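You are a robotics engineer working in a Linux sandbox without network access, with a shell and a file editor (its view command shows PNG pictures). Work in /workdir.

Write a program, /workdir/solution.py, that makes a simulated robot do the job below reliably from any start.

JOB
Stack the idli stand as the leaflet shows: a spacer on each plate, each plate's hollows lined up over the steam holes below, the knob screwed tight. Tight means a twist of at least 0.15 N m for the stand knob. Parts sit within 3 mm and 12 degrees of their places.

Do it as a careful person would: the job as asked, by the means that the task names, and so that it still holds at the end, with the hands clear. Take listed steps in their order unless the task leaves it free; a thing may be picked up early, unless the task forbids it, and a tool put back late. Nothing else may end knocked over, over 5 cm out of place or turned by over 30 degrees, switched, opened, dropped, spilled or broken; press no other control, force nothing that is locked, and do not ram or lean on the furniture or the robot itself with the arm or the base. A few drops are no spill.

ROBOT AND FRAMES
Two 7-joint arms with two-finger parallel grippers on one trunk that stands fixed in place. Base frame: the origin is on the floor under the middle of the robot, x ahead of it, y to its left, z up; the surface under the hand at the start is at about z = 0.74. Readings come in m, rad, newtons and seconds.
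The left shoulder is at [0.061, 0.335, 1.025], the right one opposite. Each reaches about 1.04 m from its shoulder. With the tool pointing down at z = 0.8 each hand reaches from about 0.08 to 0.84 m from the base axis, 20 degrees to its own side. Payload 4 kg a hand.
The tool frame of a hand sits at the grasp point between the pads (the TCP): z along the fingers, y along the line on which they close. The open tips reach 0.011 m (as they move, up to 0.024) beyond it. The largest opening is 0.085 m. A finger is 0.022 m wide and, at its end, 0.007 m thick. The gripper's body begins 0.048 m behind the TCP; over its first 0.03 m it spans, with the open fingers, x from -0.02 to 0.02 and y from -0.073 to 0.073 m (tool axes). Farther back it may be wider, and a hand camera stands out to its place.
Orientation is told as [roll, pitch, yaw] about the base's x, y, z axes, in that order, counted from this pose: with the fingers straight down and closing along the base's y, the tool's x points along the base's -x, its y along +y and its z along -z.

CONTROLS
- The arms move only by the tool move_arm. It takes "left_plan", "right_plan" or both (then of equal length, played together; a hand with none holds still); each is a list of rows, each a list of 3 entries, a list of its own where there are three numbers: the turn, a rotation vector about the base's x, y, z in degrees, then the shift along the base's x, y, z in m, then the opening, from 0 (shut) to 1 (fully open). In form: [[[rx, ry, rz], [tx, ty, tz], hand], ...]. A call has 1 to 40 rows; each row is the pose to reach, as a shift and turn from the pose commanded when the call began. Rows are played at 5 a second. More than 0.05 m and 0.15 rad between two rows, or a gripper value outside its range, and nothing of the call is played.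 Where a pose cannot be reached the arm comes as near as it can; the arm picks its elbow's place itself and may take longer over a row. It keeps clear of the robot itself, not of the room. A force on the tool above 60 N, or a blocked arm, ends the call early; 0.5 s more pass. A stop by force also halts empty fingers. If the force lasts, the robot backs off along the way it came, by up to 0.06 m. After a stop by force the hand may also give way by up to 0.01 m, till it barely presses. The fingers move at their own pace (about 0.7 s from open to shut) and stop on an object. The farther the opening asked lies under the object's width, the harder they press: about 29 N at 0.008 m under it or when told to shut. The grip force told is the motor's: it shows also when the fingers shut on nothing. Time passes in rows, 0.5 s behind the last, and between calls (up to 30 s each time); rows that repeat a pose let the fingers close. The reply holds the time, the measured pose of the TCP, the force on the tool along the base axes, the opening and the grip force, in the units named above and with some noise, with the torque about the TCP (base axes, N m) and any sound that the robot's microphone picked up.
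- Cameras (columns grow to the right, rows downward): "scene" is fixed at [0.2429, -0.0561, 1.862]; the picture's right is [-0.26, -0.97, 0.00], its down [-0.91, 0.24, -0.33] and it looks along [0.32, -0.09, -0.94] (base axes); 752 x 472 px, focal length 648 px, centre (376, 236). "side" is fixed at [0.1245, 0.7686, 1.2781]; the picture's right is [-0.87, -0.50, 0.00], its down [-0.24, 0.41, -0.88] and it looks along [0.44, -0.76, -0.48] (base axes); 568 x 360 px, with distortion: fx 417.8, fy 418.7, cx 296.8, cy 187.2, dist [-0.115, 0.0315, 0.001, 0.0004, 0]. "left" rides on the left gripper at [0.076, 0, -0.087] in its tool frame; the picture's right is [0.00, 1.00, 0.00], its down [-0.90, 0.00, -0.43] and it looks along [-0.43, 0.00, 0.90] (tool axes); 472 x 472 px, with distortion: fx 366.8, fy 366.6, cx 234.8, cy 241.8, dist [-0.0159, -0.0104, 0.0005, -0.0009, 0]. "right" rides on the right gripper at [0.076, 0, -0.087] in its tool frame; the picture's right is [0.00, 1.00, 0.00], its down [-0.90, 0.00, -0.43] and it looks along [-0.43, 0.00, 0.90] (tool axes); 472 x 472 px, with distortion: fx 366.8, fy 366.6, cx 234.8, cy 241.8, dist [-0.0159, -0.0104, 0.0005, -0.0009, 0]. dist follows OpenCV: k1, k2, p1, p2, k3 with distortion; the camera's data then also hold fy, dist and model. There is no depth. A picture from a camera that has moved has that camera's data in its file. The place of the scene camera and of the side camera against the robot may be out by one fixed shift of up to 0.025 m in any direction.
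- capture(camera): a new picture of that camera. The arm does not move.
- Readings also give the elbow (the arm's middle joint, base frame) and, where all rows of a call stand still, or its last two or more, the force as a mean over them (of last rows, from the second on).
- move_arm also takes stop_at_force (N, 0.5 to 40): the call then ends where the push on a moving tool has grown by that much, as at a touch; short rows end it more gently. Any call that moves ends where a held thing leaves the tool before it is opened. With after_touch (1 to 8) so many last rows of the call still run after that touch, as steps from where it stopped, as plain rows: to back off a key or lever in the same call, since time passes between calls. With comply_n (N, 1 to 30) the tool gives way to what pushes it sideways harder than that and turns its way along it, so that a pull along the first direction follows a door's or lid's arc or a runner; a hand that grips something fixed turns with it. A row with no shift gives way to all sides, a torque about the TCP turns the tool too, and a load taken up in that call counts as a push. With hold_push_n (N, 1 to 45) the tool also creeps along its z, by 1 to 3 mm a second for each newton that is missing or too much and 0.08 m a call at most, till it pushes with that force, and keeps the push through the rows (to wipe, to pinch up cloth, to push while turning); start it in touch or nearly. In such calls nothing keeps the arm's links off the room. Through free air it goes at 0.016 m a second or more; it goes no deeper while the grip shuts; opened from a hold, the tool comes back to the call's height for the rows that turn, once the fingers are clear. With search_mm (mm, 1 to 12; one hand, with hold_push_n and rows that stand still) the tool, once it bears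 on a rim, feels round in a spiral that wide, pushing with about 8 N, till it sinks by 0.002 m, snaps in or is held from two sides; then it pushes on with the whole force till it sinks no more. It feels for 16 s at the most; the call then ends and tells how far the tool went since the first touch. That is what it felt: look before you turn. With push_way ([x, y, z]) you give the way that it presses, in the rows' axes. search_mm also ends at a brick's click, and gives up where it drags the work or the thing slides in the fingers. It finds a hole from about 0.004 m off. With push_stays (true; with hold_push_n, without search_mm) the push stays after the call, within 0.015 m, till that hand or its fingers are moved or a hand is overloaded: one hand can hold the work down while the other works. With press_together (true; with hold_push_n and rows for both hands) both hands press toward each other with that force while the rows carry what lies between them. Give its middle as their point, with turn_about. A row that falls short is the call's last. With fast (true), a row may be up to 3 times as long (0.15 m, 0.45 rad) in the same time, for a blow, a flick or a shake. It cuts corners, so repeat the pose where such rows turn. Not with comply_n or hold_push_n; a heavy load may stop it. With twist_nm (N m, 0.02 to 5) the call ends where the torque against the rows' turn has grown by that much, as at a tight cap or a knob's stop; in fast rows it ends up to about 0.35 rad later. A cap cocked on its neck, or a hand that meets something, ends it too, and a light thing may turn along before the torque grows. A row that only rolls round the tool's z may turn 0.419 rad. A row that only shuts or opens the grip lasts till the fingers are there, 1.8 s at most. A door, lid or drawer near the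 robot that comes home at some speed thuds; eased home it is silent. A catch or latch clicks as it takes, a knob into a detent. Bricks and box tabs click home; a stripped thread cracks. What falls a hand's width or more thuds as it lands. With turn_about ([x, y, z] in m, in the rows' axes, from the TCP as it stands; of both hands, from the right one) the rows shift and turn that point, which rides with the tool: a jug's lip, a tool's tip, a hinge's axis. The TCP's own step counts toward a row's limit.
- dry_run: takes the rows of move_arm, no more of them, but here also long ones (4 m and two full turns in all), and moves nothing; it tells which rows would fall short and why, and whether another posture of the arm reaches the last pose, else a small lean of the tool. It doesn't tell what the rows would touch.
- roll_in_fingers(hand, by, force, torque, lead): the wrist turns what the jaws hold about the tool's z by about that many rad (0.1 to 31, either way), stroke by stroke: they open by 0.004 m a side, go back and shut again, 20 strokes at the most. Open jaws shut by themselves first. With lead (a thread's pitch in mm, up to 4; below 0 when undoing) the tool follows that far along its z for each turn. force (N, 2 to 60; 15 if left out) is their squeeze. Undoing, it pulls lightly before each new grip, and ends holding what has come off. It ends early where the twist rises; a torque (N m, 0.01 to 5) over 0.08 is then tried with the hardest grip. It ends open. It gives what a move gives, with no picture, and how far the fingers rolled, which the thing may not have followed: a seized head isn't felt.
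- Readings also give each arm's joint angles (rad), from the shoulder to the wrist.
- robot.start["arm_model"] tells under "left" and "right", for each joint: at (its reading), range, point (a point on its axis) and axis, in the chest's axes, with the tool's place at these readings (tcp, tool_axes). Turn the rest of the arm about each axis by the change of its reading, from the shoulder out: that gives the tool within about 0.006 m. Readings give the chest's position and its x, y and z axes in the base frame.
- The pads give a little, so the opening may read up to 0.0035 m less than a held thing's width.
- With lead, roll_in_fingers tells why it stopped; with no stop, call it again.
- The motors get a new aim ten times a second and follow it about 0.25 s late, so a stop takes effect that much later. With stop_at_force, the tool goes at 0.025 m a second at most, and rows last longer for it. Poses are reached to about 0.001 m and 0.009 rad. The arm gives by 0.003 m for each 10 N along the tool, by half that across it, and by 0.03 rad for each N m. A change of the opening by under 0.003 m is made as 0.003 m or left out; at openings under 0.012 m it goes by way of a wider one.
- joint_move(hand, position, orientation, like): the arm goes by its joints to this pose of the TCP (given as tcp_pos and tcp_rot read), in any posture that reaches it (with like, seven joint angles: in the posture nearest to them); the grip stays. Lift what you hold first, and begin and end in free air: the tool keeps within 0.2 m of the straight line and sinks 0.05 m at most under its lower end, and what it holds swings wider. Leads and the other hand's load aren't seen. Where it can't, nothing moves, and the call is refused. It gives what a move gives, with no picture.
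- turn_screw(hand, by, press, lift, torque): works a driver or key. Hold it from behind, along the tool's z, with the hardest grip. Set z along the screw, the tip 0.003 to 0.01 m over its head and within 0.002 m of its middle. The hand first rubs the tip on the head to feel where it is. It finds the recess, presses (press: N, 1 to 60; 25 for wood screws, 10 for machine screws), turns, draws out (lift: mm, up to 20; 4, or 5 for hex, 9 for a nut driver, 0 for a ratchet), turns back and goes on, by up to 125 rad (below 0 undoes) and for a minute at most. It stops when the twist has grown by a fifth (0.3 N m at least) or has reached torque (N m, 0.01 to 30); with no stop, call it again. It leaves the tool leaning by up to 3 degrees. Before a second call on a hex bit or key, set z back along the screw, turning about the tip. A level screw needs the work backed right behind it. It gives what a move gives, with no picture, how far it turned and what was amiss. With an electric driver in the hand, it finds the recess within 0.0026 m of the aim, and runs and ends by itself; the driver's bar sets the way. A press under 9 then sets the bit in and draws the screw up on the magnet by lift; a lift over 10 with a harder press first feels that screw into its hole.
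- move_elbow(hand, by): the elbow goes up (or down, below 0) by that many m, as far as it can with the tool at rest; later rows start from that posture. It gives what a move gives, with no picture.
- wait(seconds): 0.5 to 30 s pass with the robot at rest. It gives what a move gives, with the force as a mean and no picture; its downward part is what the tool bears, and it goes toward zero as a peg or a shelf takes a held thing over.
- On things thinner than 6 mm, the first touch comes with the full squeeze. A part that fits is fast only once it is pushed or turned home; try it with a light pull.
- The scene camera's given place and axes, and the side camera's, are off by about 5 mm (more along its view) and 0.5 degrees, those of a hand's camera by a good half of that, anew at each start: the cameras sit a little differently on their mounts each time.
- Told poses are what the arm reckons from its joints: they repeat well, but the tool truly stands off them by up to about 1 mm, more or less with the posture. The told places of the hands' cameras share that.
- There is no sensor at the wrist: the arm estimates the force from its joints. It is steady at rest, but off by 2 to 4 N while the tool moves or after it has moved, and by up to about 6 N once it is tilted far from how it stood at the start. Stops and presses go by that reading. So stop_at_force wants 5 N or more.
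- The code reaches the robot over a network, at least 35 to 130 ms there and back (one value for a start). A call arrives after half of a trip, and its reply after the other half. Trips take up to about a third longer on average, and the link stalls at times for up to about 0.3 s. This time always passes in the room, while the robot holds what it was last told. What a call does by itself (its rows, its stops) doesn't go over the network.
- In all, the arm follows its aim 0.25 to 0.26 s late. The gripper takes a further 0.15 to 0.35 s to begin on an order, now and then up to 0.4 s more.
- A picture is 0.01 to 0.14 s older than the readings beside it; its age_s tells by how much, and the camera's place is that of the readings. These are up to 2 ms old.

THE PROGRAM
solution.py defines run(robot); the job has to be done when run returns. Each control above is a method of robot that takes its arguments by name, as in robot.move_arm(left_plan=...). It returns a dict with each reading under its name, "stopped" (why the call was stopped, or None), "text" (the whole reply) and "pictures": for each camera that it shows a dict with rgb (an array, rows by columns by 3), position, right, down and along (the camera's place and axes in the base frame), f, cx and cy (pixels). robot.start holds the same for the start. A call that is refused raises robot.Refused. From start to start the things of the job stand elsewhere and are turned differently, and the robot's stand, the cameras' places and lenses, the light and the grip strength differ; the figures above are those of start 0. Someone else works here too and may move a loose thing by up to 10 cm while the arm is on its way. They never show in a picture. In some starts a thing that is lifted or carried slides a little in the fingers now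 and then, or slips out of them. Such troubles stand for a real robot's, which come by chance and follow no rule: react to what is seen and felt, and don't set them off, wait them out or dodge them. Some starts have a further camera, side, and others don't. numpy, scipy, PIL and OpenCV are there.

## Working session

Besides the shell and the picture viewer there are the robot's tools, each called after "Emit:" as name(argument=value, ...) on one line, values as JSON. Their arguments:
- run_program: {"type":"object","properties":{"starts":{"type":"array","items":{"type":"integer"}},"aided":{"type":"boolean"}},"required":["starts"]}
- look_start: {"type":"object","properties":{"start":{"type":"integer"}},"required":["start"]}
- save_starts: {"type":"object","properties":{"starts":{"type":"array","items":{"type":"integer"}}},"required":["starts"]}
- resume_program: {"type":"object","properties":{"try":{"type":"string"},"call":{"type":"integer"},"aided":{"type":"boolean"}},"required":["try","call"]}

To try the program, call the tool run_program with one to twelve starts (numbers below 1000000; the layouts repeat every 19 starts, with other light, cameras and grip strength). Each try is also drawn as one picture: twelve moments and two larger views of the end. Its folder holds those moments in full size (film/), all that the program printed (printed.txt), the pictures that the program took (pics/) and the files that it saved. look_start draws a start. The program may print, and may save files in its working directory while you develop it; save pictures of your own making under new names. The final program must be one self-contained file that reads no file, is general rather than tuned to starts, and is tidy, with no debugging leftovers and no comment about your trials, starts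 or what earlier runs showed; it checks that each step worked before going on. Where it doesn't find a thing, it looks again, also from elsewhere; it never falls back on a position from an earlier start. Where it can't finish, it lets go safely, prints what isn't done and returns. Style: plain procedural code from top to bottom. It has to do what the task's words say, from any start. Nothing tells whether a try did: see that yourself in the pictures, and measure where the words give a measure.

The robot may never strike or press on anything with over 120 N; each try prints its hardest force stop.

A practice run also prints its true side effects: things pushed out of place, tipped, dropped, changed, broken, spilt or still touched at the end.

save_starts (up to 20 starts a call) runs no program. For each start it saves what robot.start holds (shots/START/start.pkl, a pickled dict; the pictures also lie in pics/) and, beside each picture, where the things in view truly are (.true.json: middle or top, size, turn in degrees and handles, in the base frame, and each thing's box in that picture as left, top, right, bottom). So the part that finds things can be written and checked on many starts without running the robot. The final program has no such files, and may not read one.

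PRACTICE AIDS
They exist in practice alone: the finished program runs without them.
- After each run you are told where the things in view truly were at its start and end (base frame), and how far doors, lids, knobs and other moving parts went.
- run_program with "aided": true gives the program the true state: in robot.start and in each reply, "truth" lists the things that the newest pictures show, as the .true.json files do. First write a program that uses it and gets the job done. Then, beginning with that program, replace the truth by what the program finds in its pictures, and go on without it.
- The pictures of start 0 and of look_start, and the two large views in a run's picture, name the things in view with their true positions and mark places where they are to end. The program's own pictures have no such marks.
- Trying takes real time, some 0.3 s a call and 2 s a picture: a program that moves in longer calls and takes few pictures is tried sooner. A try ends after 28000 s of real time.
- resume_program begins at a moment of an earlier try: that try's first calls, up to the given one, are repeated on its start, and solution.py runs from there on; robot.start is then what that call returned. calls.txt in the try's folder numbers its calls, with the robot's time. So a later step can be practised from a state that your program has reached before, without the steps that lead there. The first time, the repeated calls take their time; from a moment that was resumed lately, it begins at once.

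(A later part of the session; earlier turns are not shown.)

View /workdir/v/scenes0.png

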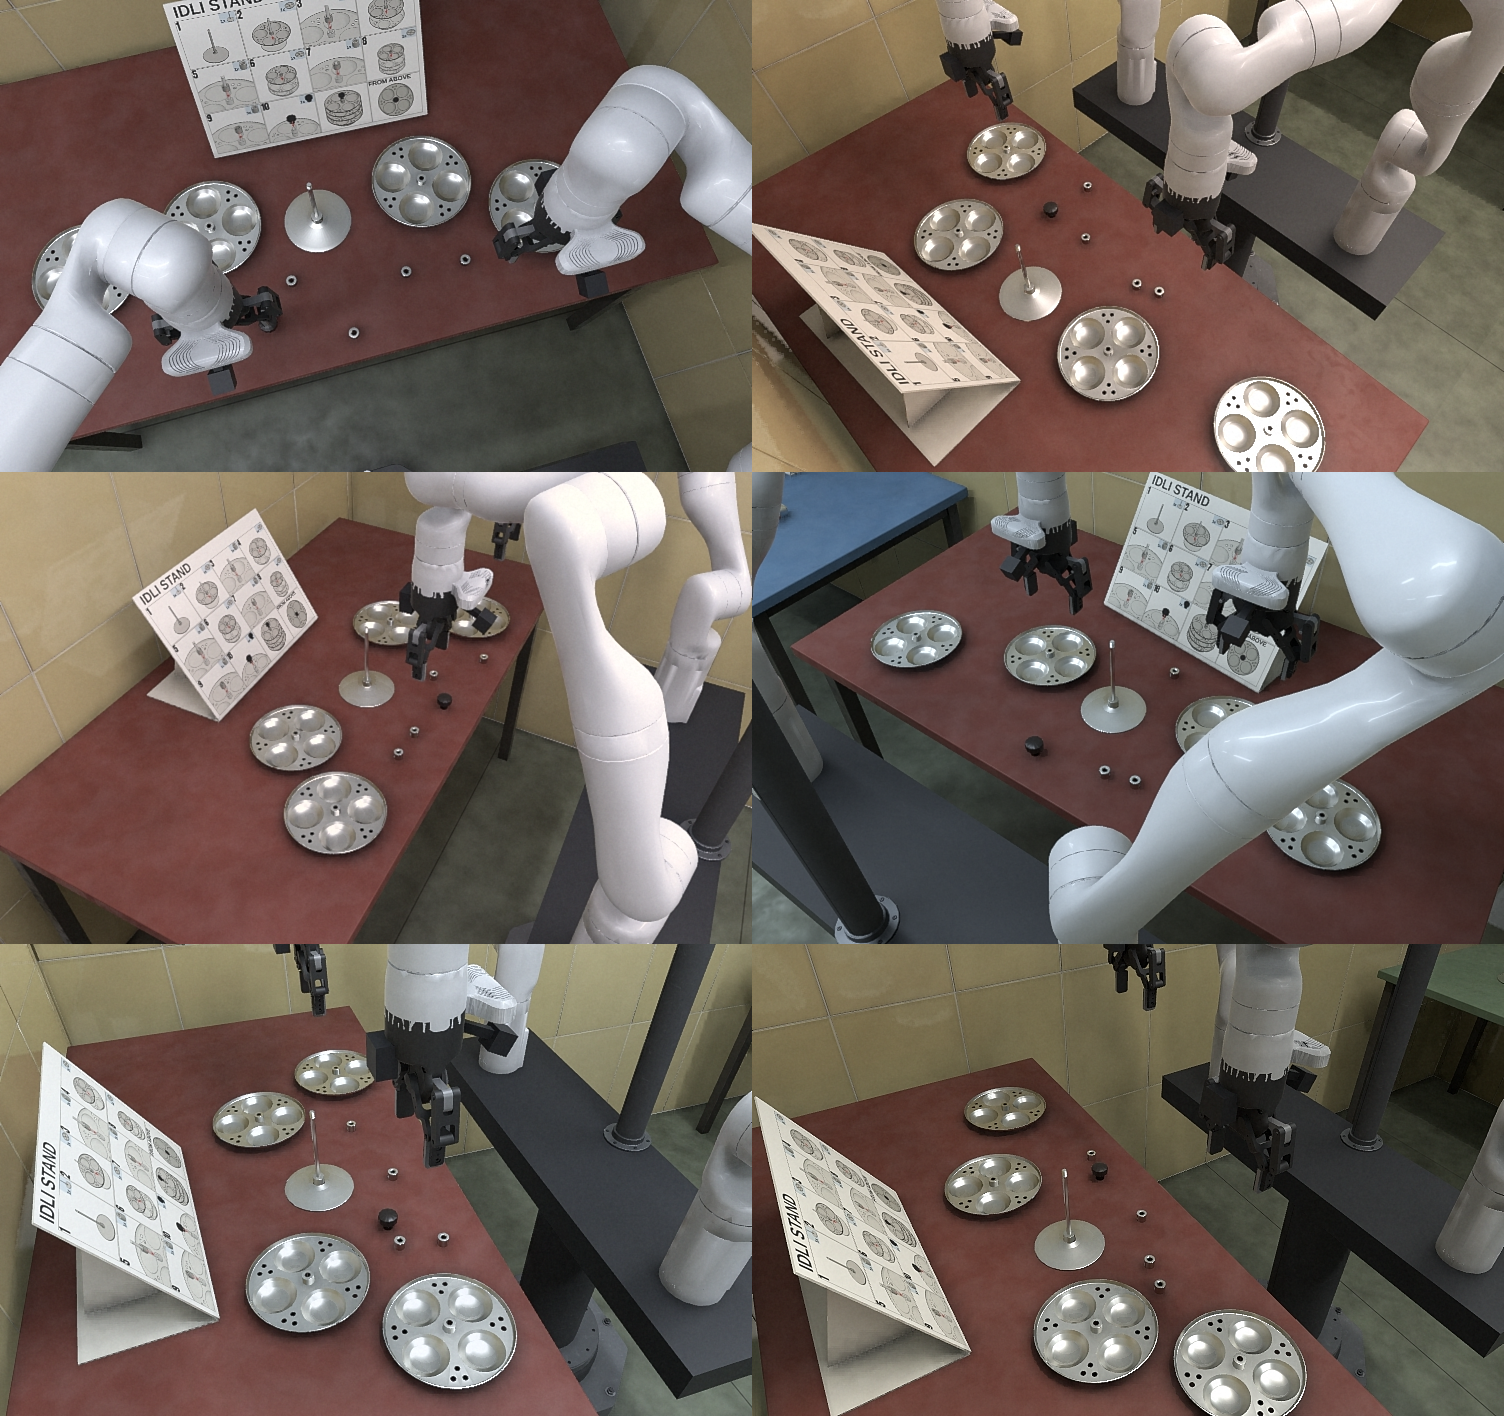

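View /workdir/v/scenes1.png

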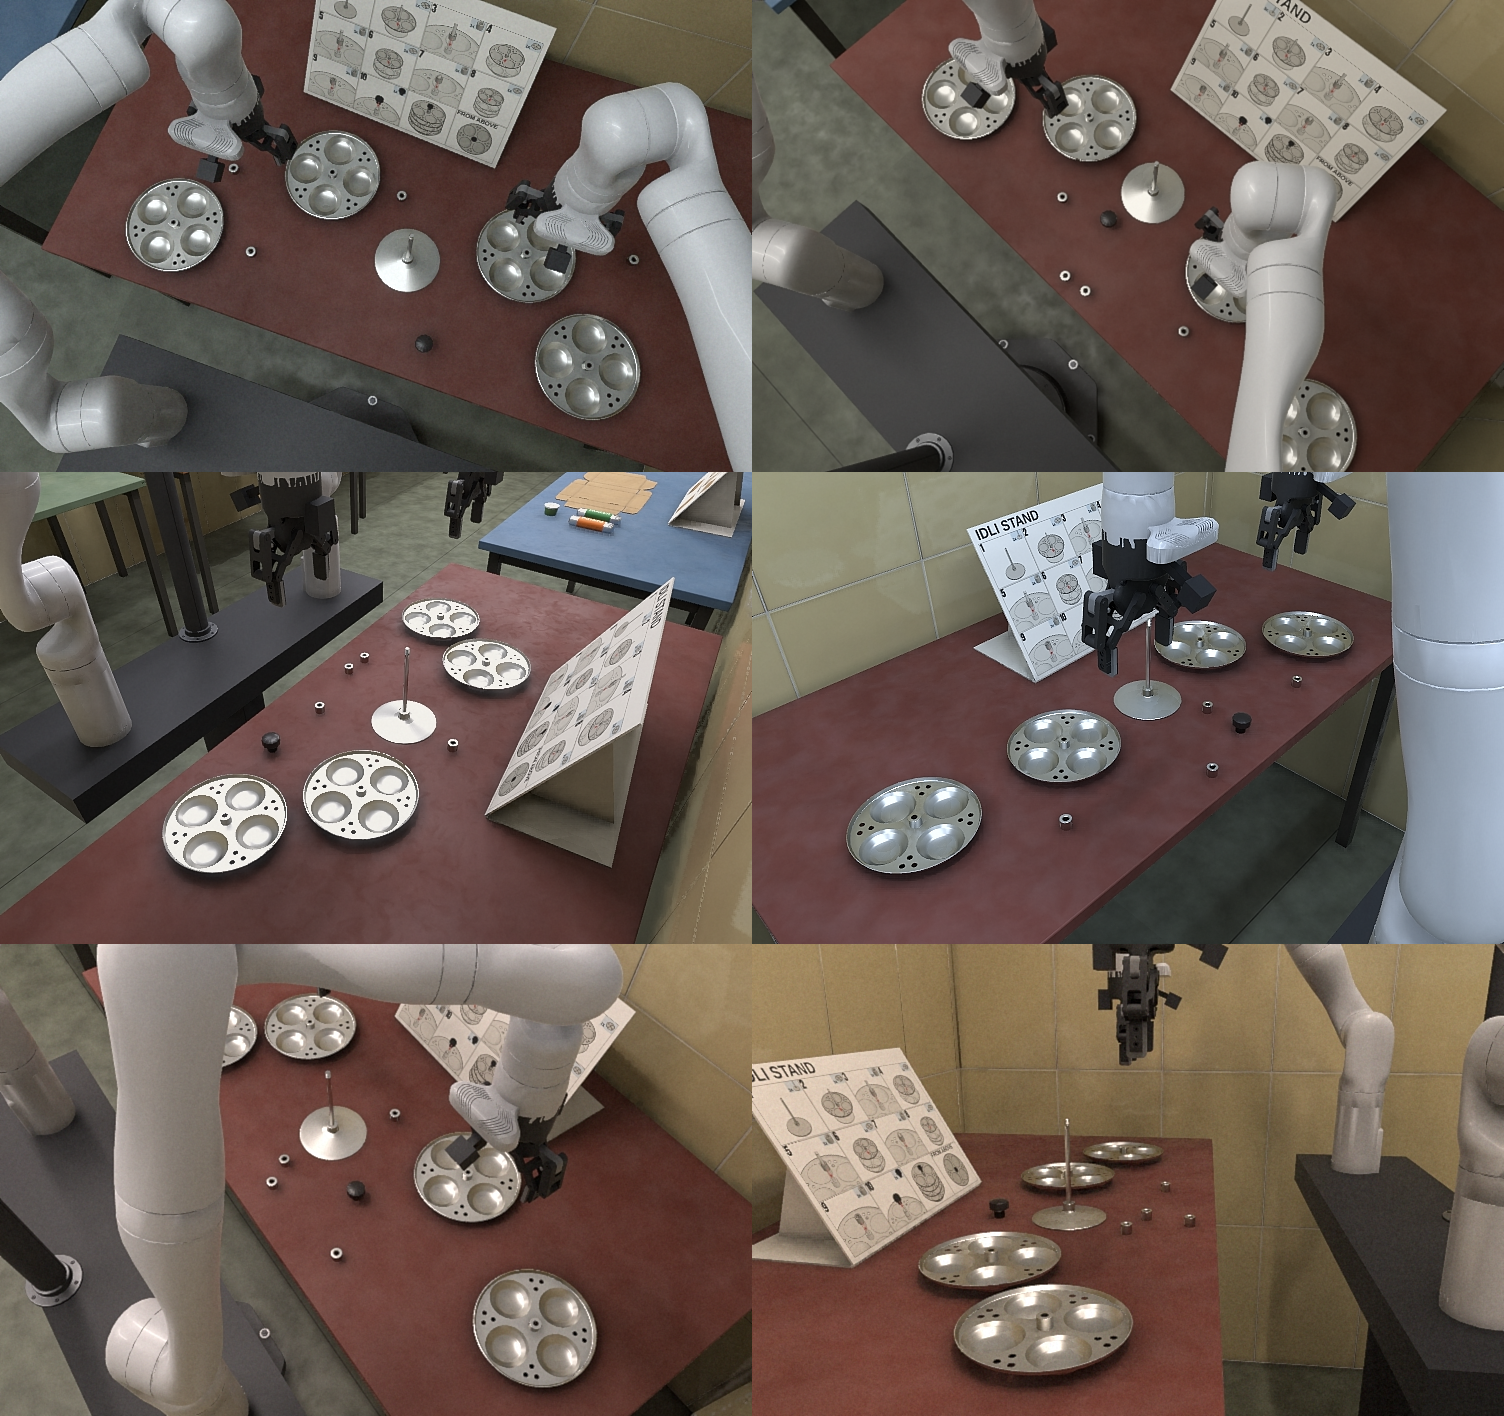

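View /workdir/v/scenes2.png

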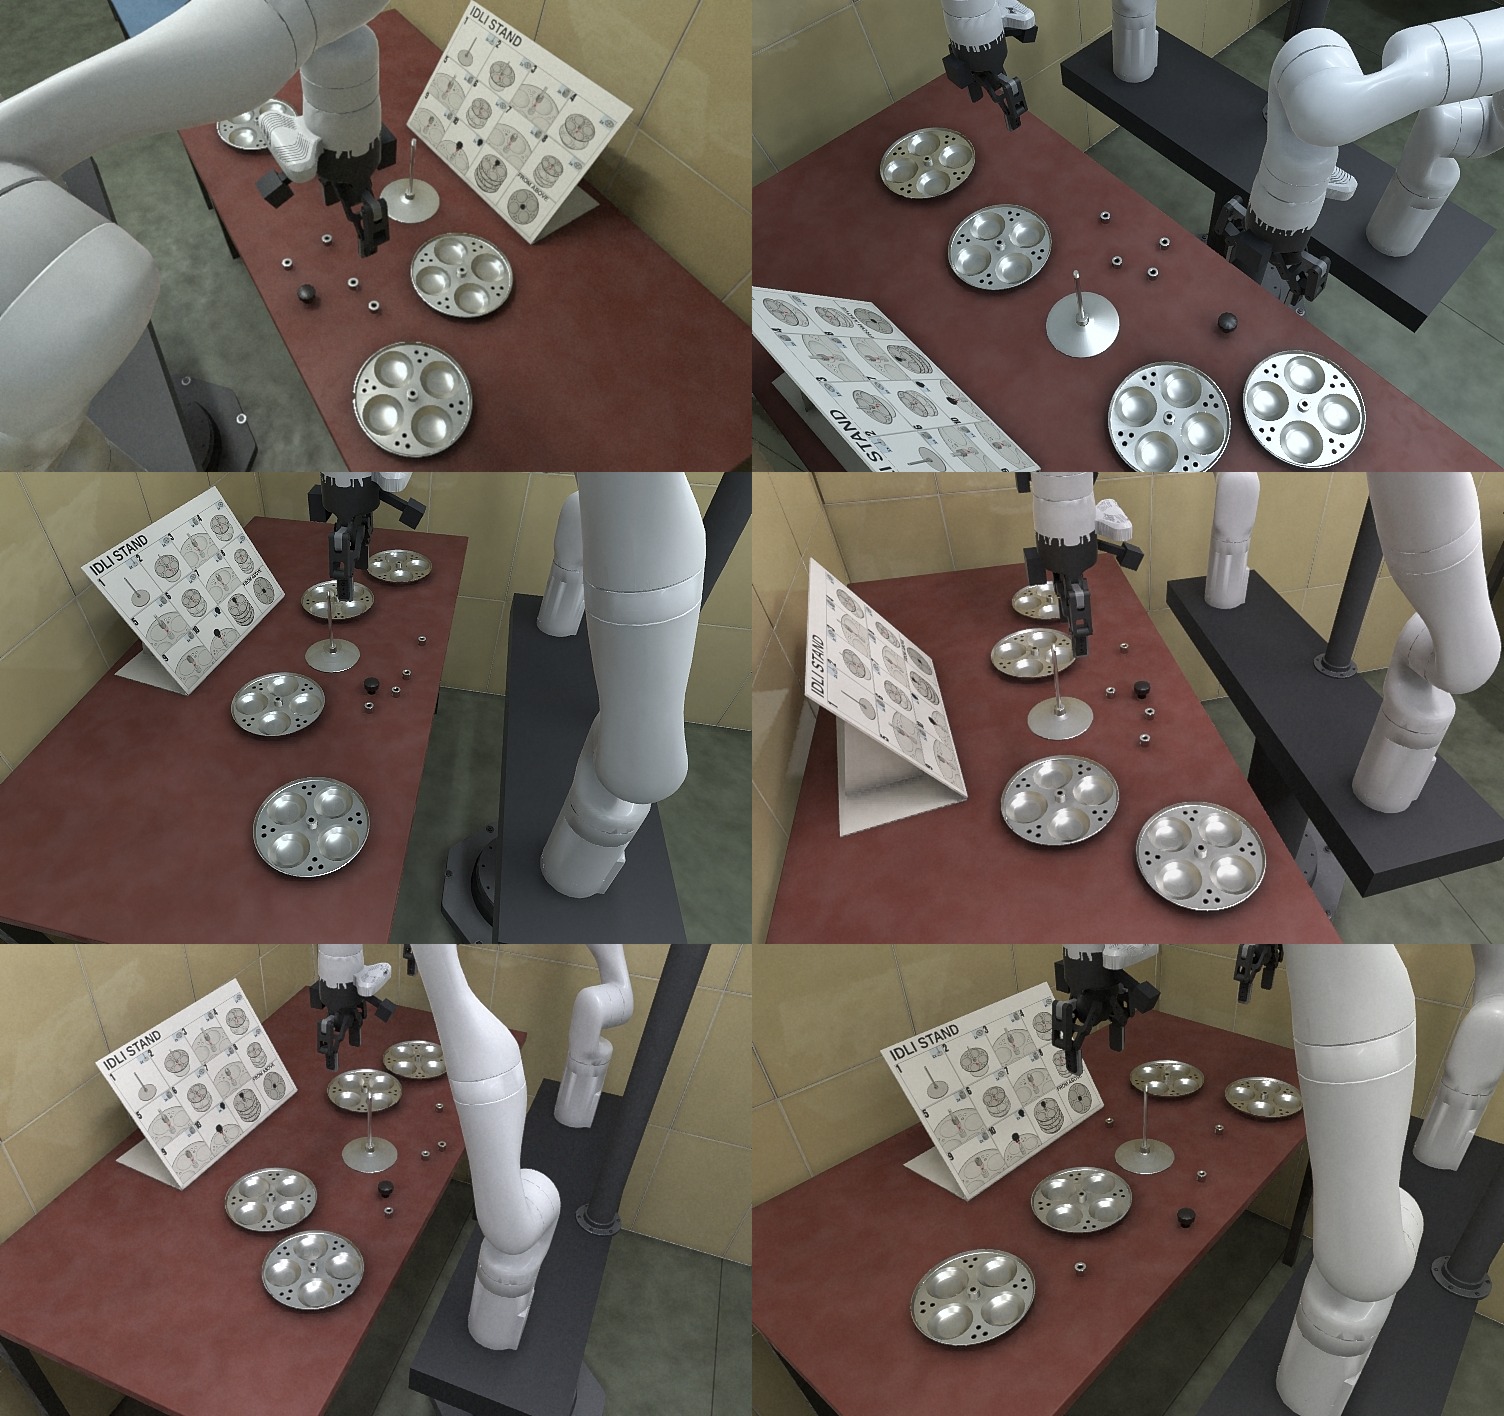

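```bash
cd /workdir; cat > lib0.py <<'EOF'
import numpy as np, cv2, pickle
from scipy.spatial.transform import Rotation as Rot
R0 = np.diag([-1.0, 1.0, -1.0])
def rpy(r): return Rot.from_euler('xyz', r).as_matrix() @ R0
def down(yaw=0, pitch=0, roll=0): return rpy(np.radians([roll, pitch, yaw]))
S = {}
def upd(r):
    for k, v in r.items():
        if k != 'pictures': S[k] = v
    return r
def pose(h): return np.array(S[h+'_tcp_pos']), rpy(S[h+'_tcp_rot'])
def go(robot, h, p, R, g, step=0.04, astep=0.12, hold=1, **kw):
    p0, Ra = pose(h)
    d = np.array(p) - p0
    rv = Rot.from_matrix(R @ Ra.T).as_rotvec()
    n = int(max(1, np.ceil(np.linalg.norm(d)/step), np.ceil(np.linalg.norm(rv)/astep)))
    rows = [[list(np.degrees(rv)*k/n), list(d*k/n), g] for k in range(1, n+1)]
    rows += [rows[-1]]*hold
    r = upd(robot.move_arm(**{h+'_plan': rows}, **kw))
    return r
CAM = np.array([0.076, 0, -0.087]); AL = np.array([-0.43, 0, 0.903])
def lookat(robot, h, target, dist, R, g=1.0):
    c = np.array(target) - R @ AL * dist
    return go(robot, h, c - R @ CAM, R, g)
def snap(robot, cam, name):
    r = robot.capture(camera=cam)
    p = r['pictures'][cam]
    pickle.dump((p, dict(S)), open(name+'.pkl', 'wb'))
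    cv2.imwrite(name+'.png', p['rgb'][:, :, ::-1])
    return p
EOF
cat lib0.py > solution.py; cat >> solution.py <<'EOF'
def run(robot):
    upd(robot.start)
    print([a for a in dir(robot) if not a.startswith('_')])
    r = go(robot, 'right', [0.40, -0.40, 1.08], down(), 1.0)
    print(r['text']); print(r.keys()); print(r['pictures'].keys())
    # leaflet
    k = 0
    for z, x in ((0.93, 0.835), (0.82, 0.76)):
        for y in (0.08, -0.05, -0.18):
            r = lookat(robot, 'left', [x, y, z+0.0], 0.22, down(0, -30), 1.0)
            print(r['stopped'], r['left_tcp_pos'])
            snap(robot, 'left', f'leaf{k}'); k += 1
    go(robot, 'left', [0.5, 0.15, 1.0], down(), 1.0)
    lookat(robot, 'left', [0.535-0.0, 0.148, 0.754], 0.25, down(0, 25))
    snap(robot, 'left', 'plate_top')
    lookat(robot, 'left', [0.535+0.03, 0.148, 0.754], 0.16, down(0, 0))
    snap(robot, 'left', 'plate_close')
    go(robot, 'left', [0.4, 0.2, 1.0], down(), 1.0)
    go(robot, 'left', [0.35, 0.41, 0.95], down(), 1.0)
    lookat(robot, 'left', [0.418+0.03, 0.41, 0.754], 0.2, down(0, -35))
    snap(robot, 'left', 'plate_side')
    go(robot, 'left', [0.33, 0.1, 0.95], down(), 1.0)
    lookat(robot, 'left', [0.328+0.0, 0.014, 0.755], 0.155, down(0, -15))
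    snap(robot, 'left', 'knob')
    go(robot, 'left', [0.33, 0.0, 0.98], down(), 1.0)
    lookat(robot, 'left', [0.495, -0.038, 0.89], 0.16, down(0, -35))
    snap(robot, 'left', 'rod')
    lookat(robot, 'left', [0.495, -0.038, 0.79], 0.22, down(0, -35))
    snap(robot, 'left', 'base')
    go(robot, 'left', [0.35, 0.3, 1.0], down(), 1.0)
    go(robot, 'right', [0.36, -0.15, 0.95], down(), 1.0)
    lookat(robot, 'right', [0.363, -0.146, 0.748], 0.15, down(0, -10))
    snap(robot, 'right', 'spacer')
    go(robot, 'right', [0.36, -0.15, 0.95], down(), 1.0)
EOF
```

```text
(no output)
```

Emit:
run_program(starts=[3], aided=true)

```text
start 3: the program ran to its end; ended at 47 s after 35 calls; force stops 0; side effects: none; picture: runs/002_start3/film.png
truly, at the start (base frame, m): idli stand base middle [0.495, -0.038, 0.824], turned 91.0 degrees; idli plate middle [0.535, 0.148, 0.754], turned 88.0 degrees; plate spacer middle [0.357, -0.119, 0.748], turned -52.0 degrees; idli plate middle [0.55, -0.25, 0.754], turned 65.0 degrees; plate spacer middle [0.297, -0.279, 0.748], turned -135.0 degrees; idli plate middle [0.418, 0.41, 0.754], turned 59.0 degrees; plate spacer middle [0.369, -0.173, 0.748], turned 0.0 degrees; idli plate middle [0.471, -0.463, 0.754], turned 116.0 degrees; plate spacer middle [0.639, -0.085, 0.748], turned 13.0 degrees; stand knob middle [0.328, 0.014, 0.755], turned -134.0 degrees; idli stand leaflet middle [0.815, -0.051, 0.873], turned -98.0 degrees
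truly, at the end (base frame, m): idli stand base middle [0.495, -0.038, 0.824], turned 91.0 degrees; idli plate middle [0.535, 0.148, 0.754], turned 88.0 degrees; plate spacer middle [0.357, -0.119, 0.748], turned -52.0 degrees; idli plate middle [0.55, -0.25, 0.754], turned 65.0 degrees; plate spacer middle [0.297, -0.279, 0.748], turned -135.0 degrees; idli plate middle [0.418, 0.41, 0.754], turned 59.0 degrees; plate spacer middle [0.369, -0.173, 0.748], turned 0.0 degrees; idli plate middle [0.471, -0.463, 0.754], turned 116.0 degrees; plate spacer middle [0.639, -0.085, 0.748], turned 13.0 degrees; stand knob middle [0.328, 0.014, 0.755], turned -134.0 degrees
['Refused', 'start']
clock: 1.4
left_tcp_pos: [0.4567, 0.0519, 0.9855]
left_tcp_rot: [0.0, 0.0, 0.0]
left_ft_force: [-0.3, 0.1, -0.2]
left_torque: [0.09, 0.07, 0.01]
left_width: 0.0851
left_grip_force: 0.0
left_joint angles: [0.393, 0.492, -0.344, 1.44, 0.169, 1.237, 2.389]
left_elbow: [0.2443, 0.2598, 1.397]
right_tcp_pos: [0.3994, -0.3999, 1.0803]
right_tcp_rot: [0.002, -0.002, 0.0]
right_ft_force: [0.6, -1.5, 3.0]
right_torque: [0.09, 0.0, -0.07]
right_width: 0.0851
right_grip_force: 0.0
right_joint angles: [-1.223, 0.632, -1.751, 1.63, 0.621, 1.627, 2.611]
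right_elbow: [0.131, -0.563, 1.3679]
right joints allow a turn about the tool's z of: [6.283, -0.873]
chest position: [-0.0002, -0.0001, 1.025]
chest axes: [[1.0, -0.0001, 0.0], [0.0001, 1.0, 0.0], [0.0, 0.0, 1.0]]
dict_keys(['stopped', 'text', 'clock', 'left_tcp_pos', 'left_tcp_rot', 'left_ft_force', 'left_torque', 'left_width', 'left_grip_force', 'left_joint angles', 'left_elbow', 'right_tcp_pos', 'right_tcp_rot', 'right_ft_force', 'right_torque', 'right_width', 'right_grip_force', 'right_joint angles', 'right_elbow', "right joints allow a turn about the tool's z of", 'chest position', 'chest axes', 'truth', 'pictures'])
dict_keys([])
None [0.7634, 0.0806, 1.0166]
None [0.7629, -0.0508, 1.0186]
None [0.7622, -0.0874, 1.0169]
None [0.6875, 0.0805, 0.9077]
None [0.6888, -0.0505, 0.9075]
None [0.6881, -0.1795, 0.907]
```

```bash
cd /workdir; ls runs/002_start3 runs/002_start3/*/ | head -80; cat runs/002_start3/calls.txt | head -50; python3 -c "
import cv2,numpy as np
d='runs/002_start3/'
ims=[cv2.imread(d+f'leaf{k}.png')[::-1,::-1] for k in range(6)]
cv2.imwrite('v/leaf.png',np.vstack([np.hstack(ims[:3]),np.hstack(ims[3:])]))
ims=[cv2.imread(d+f'{k}.png')[::-1,::-1] for k in ['plate_top','plate_close','plate_side','knob','rod','base']]
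cv2.imwrite('v/parts.png',np.vstack([np.hstack(ims[:3]),np.hstack(ims[3:])]))
"
```

```text
runs/002_start3:
base.pkl
base.png
calls.txt
film
film.png
knob.pkl
knob.png
leaf0.pkl
leaf0.png
leaf1.pkl
leaf1.png
leaf2.pkl
leaf2.png
leaf3.pkl
leaf3.png
leaf4.pkl
leaf4.png
leaf5.pkl
leaf5.png
pics
plate_close.pkl
plate_close.png
plate_side.pkl
plate_side.png
plate_top.pkl
plate_top.png
printed.txt
rod.pkl
rod.png
solution.py
spacer.pkl
spacer.png

runs/002_start3/film/:
00_0s.png
01_6s.png
02_6s.png
03_12s.png
04_18s.png
05_23s.png
06_23s.png
07_30s.png
08_36s.png
09_43s.png
10_43s.png
11_47s.png

runs/002_start3/pics/:
000_left.json
000_left.png
000_right.json
000_right.png
000_scene.json
000_scene.png
000_side.json
000_side.png
003_left.json
003_left.png
006_left.json
006_left.png
008_left.json
008_left.png
010_left.json
010_left.png
013_left.json
013_left.png
015_left.json
015_left.png
019_left.json
019_left.png
021_left.json
021_left.png
026_left.json
026_left.png
030_left.json
030_left.png
034_left.json
034_left.png
036_left.json
1 1.4 s move_arm
2 3.8 s move_arm
3 3.8 s capture
4 5.6 s move_arm
5 5.7 s capture
6 7.2 s move_arm
7 7.3 s capture
8 10.0 s move_arm
9 10.1 s capture
10 12.4 s move_arm
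11 12.5 s capture
12 14.1 s move_arm
13 14.2 s capture
14 17.8 s move_arm
15 19.5 s move_arm
16 19.6 s capture
17 21.2 s move_arm
18 21.3 s capture
19 23.5 s move_arm
20 25.8 s move_arm
21 27.8 s move_arm
22 27.9 s capture
23 30.5 s move_arm
24 32.2 s move_arm
25 32.3 s capture
26 34.1 s move_arm
27 36.1 s move_arm
28 36.2 s capture
29 37.6 s move_arm
30 37.7 s capture
31 40.7 s move_arm
32 43.1 s move_arm
33 44.7 s move_arm
34 44.8 s capture
35 46.5 s move_arm
```

View /workdir/v/leaf.png

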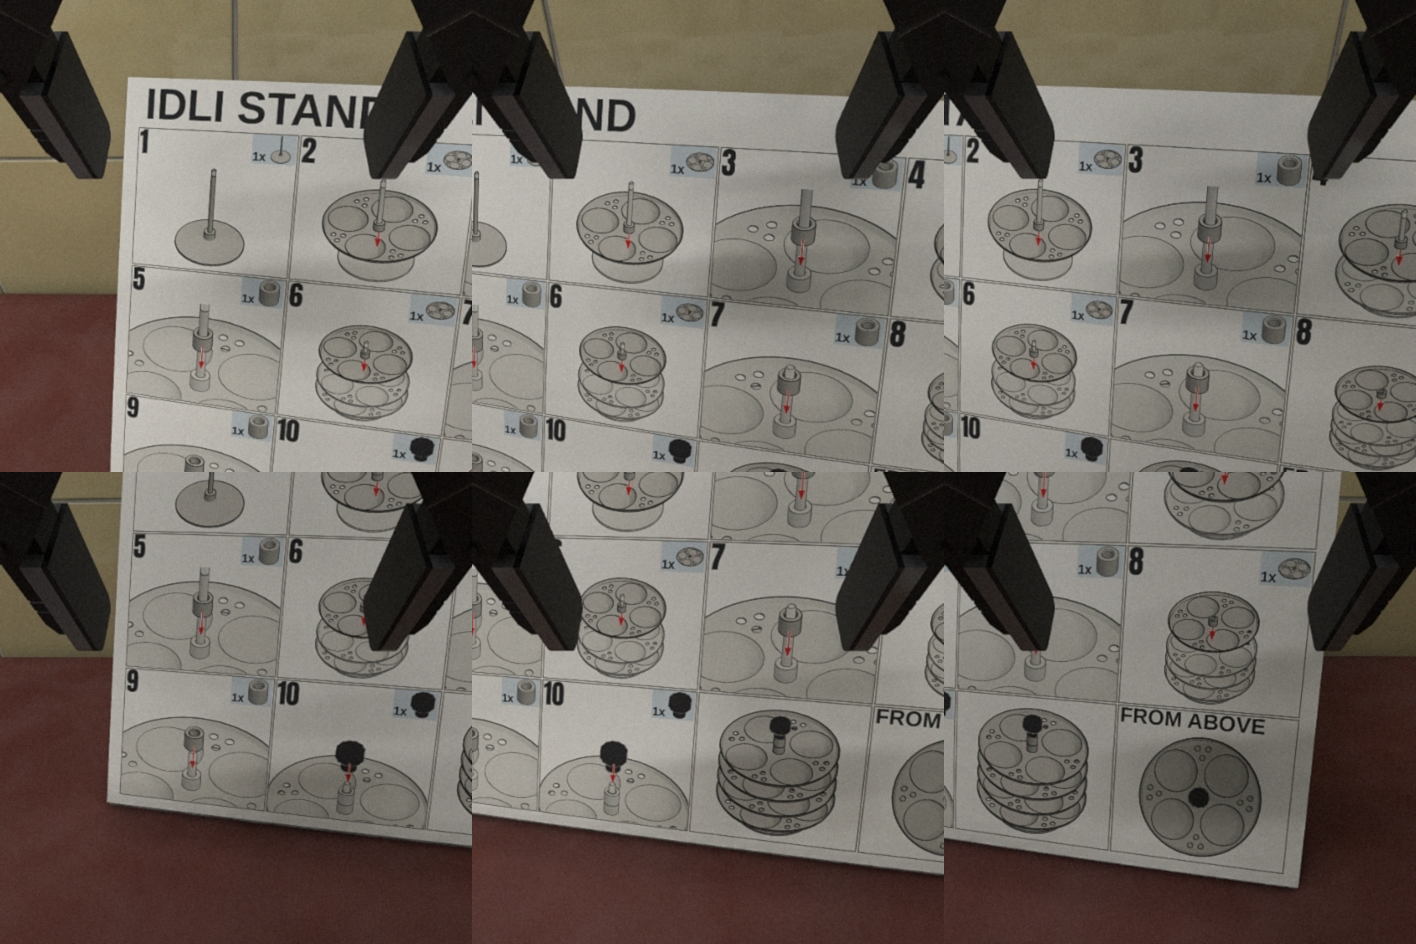

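View /workdir/v/parts.png

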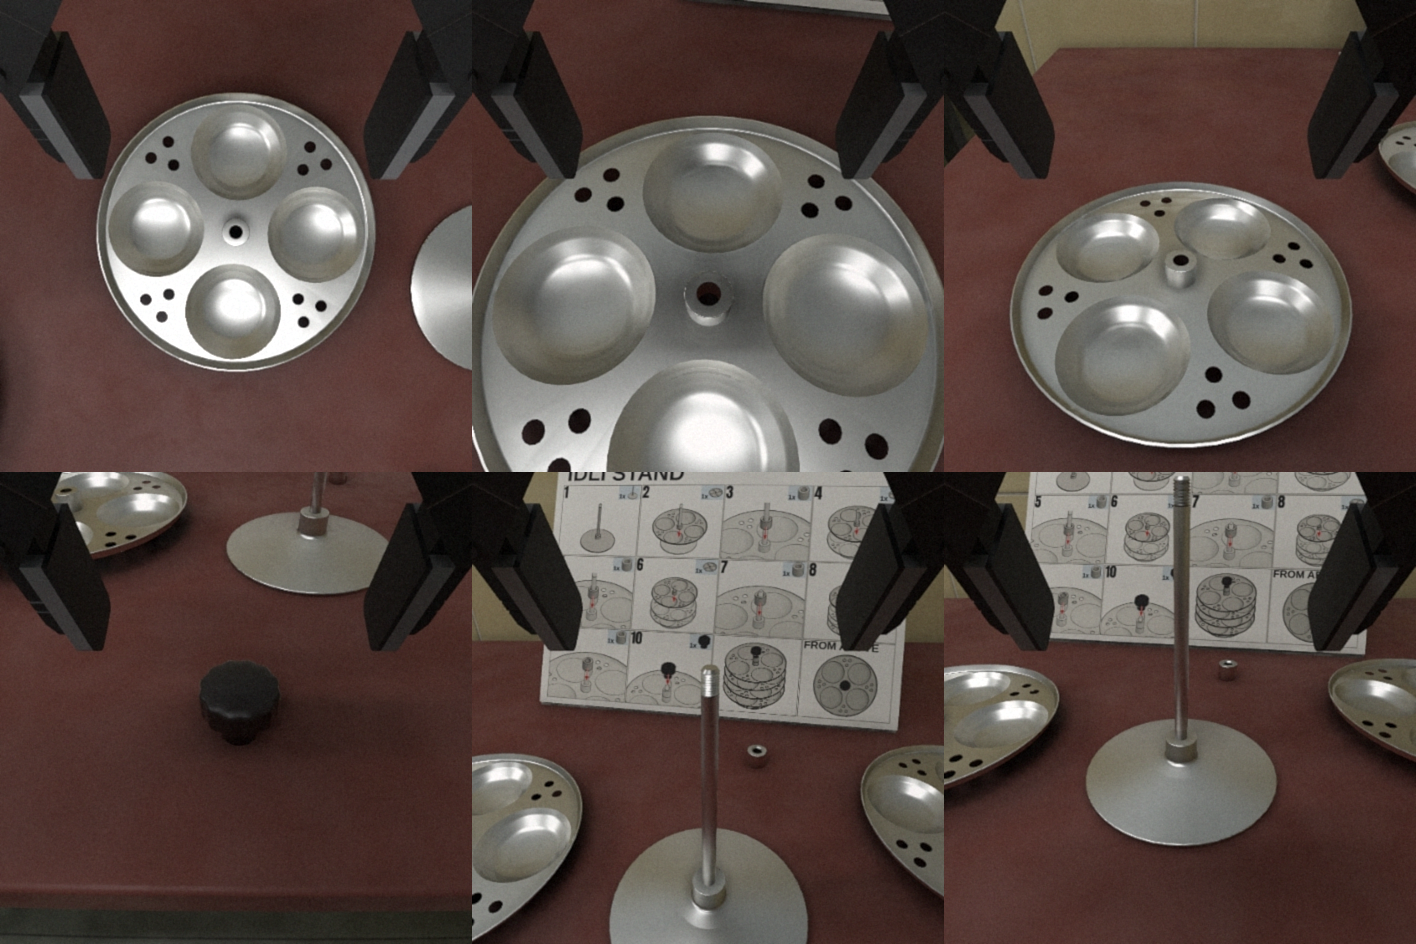

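```bash
cd /workdir; cat lib0.py > solution.py; cat >> solution.py <<'EOF'
def run(robot):
    upd(robot.start)
    r = go(robot, 'right', [0.45, -0.15, 1.00], down(), 0.21, hold=4)
    # left camera looks at the right hand from its side (along -y)
    go(robot, 'left', [0.45, 0.25, 1.08], down(-90), 1.0)
    r = lookat(robot, 'left', [0.45, -0.15, 1.07], 0.33, down(-90, -55), 1.0)
    print(r['text'])
    snap(robot, 'left', 'hand_side')
    snap(robot, 'right', 'hand_own')
    r = go(robot, 'right', [0.45, -0.15, 1.00], down(90), 0.21, hold=4)
    snap(robot, 'left', 'hand_front')
    r = go(robot, 'right', [0.45, -0.15, 1.00], down(90), 1.0, hold=4)
    snap(robot, 'left', 'hand_front_open')
    r = go(robot, 'right', [0.45, -0.15, 1.00], down(0), 0.0, hold=4)
    snap(robot, 'right', 'hand_own_shut')
    r = go(robot, 'right', [0.45, -0.15, 1.00], down(0), 0.5, hold=4)
    snap(robot, 'right', 'hand_own_half')
    r = lookat(robot, 'left', [0.45, -0.15, 1.01], 0.2, down(-90, -60), 1.0)
    r = go(robot, 'right', [0.45, -0.15, 1.00], down(0), 0.21, hold=4)
    snap(robot, 'left', 'finger_side')
    go(robot, 'right', [0.40, -0.40, 1.08], down(), 1.0)
    go(robot, 'left', [0.35, 0.15, 1.05], down(0, -30), 1.0)
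    r = lookat(robot, 'left', [0.495, -0.038, 0.9], 0.12, down(0, -55), 1.0)
    snap(robot, 'left', 'rod_close')
    r = lookat(robot, 'left', [0.495, -0.038, 0.9], 0.16, down(0, -30), 1.0)
    snap(robot, 'left', 'rod_30')
    go(robot, 'left', [0.35, 0.15, 1.05], down(0, -30), 1.0)
    r = robot.dry_run(left_plan=[[[0,0,0],[0.5,0,0],1.0],[[0,0,0],[0.9,0,0],1.0]])
    print(r)
EOF
```

```text
(no output)
```

Emit:
run_program(starts=[3])

```text
start 3: the program ran to its end; ended at 34 s after 24 calls; force stops 0; side effects: none; picture: runs/003_start3/film.png
truly, at the start (base frame, m): idli stand base middle [0.495, -0.038, 0.824], turned 91.0 degrees; idli plate middle [0.535, 0.148, 0.754], turned 88.0 degrees; plate spacer middle [0.357, -0.119, 0.748], turned -52.0 degrees; idli plate middle [0.55, -0.25, 0.754], turned 65.0 degrees; plate spacer middle [0.297, -0.279, 0.748], turned -135.0 degrees; idli plate middle [0.418, 0.41, 0.754], turned 59.0 degrees; plate spacer middle [0.369, -0.173, 0.748], turned 0.0 degrees; idli plate middle [0.471, -0.463, 0.754], turned 116.0 degrees; plate spacer middle [0.639, -0.085, 0.748], turned 13.0 degrees; stand knob middle [0.328, 0.014, 0.755], turned -134.0 degrees; idli stand leaflet middle [0.815, -0.051, 0.873], turned -98.0 degrees
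truly, at the end (base frame, m): idli stand base middle [0.495, -0.038, 0.824], turned 91.0 degrees; idli plate middle [0.535, 0.148, 0.754], turned 88.0 degrees; plate spacer middle [0.357, -0.119, 0.748], turned -52.0 degrees; idli plate middle [0.55, -0.25, 0.754], turned 65.0 degrees; plate spacer middle [0.297, -0.279, 0.748], turned -135.0 degrees; idli plate middle [0.418, 0.41, 0.754], turned 59.0 degrees; plate spacer middle [0.369, -0.173, 0.748], turned 0.0 degrees; idli plate middle [0.471, -0.463, 0.754], turned 116.0 degrees; plate spacer middle [0.639, -0.085, 0.748], turned 13.0 degrees; stand knob middle [0.328, 0.014, 0.755], turned -134.0 degrees
clock: 8.3
left_tcp_pos: [0.4498, 0.0609, 1.1367]
left_tcp_rot: [0.004, -0.96, -1.571]
left_ft_force: [-1.9, 0.2, -1.2]
left_torque: [-0.36, 0.02, 0.38]
left_width: 0.0851
left_grip_force: 0.1
left_joint angles: [-0.138, 1.599, -2.838, 1.719, 1.428, 1.866, 3.061]
left_elbow: [0.474, 0.406, 1.0149]
right_tcp_pos: [0.4497, -0.1502, 1.0003]
right_tcp_rot: [0.0, 0.002, -0.004]
right_ft_force: [-1.4, -1.1, 3.3]
right_torque: [0.02, -0.29, -0.11]
right_width: 0.0181
right_grip_force: 0.1
right_joint angles: [-0.328, 0.677, -1.323, 1.581, 0.661, 1.41, 2.084]
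right_elbow: [0.3018, -0.423, 1.3571]
left joints allow a turn about the tool's z of: [0.0, -6.283]
chest position: [-0.0002, -0.0001, 1.025]
chest axes: [[1.0, 0.0, 0.0], [0.0, 1.0, 0.0], [0.0, 0.0, 1.0]]
{'stopped': None, 'text': 'left hand would fall short: row 2 (row 2: joint 4 at its end (1 is at the shoulder); short by 0.385 m and 0.0 rad; no clear posture reaches the last pose from here)', 'left hand would fall short': 'row 2 (row 2: joint 4 at its end (1 is at the shoulder); short by 0.385 m and 0.0 rad; no clear posture reaches the last pose from here)', 'pictures': {}}
```

```bash
cd /workdir; python3 -c "
import cv2,numpy as np
d='runs/003_start3/'
ims=[cv2.imread(d+f'{k}.png')[::-1,::-1] for k in ['hand_side','hand_front','hand_front_open','finger_side','hand_own','hand_own_shut','hand_own_half','rod_close','rod_30']]
cv2.imwrite('v/parts.png',np.vstack([np.hstack(ims[:3]),np.hstack(ims[3:6]),np.hstack(ims[6:])]))
"
```

```text
(no output)
```

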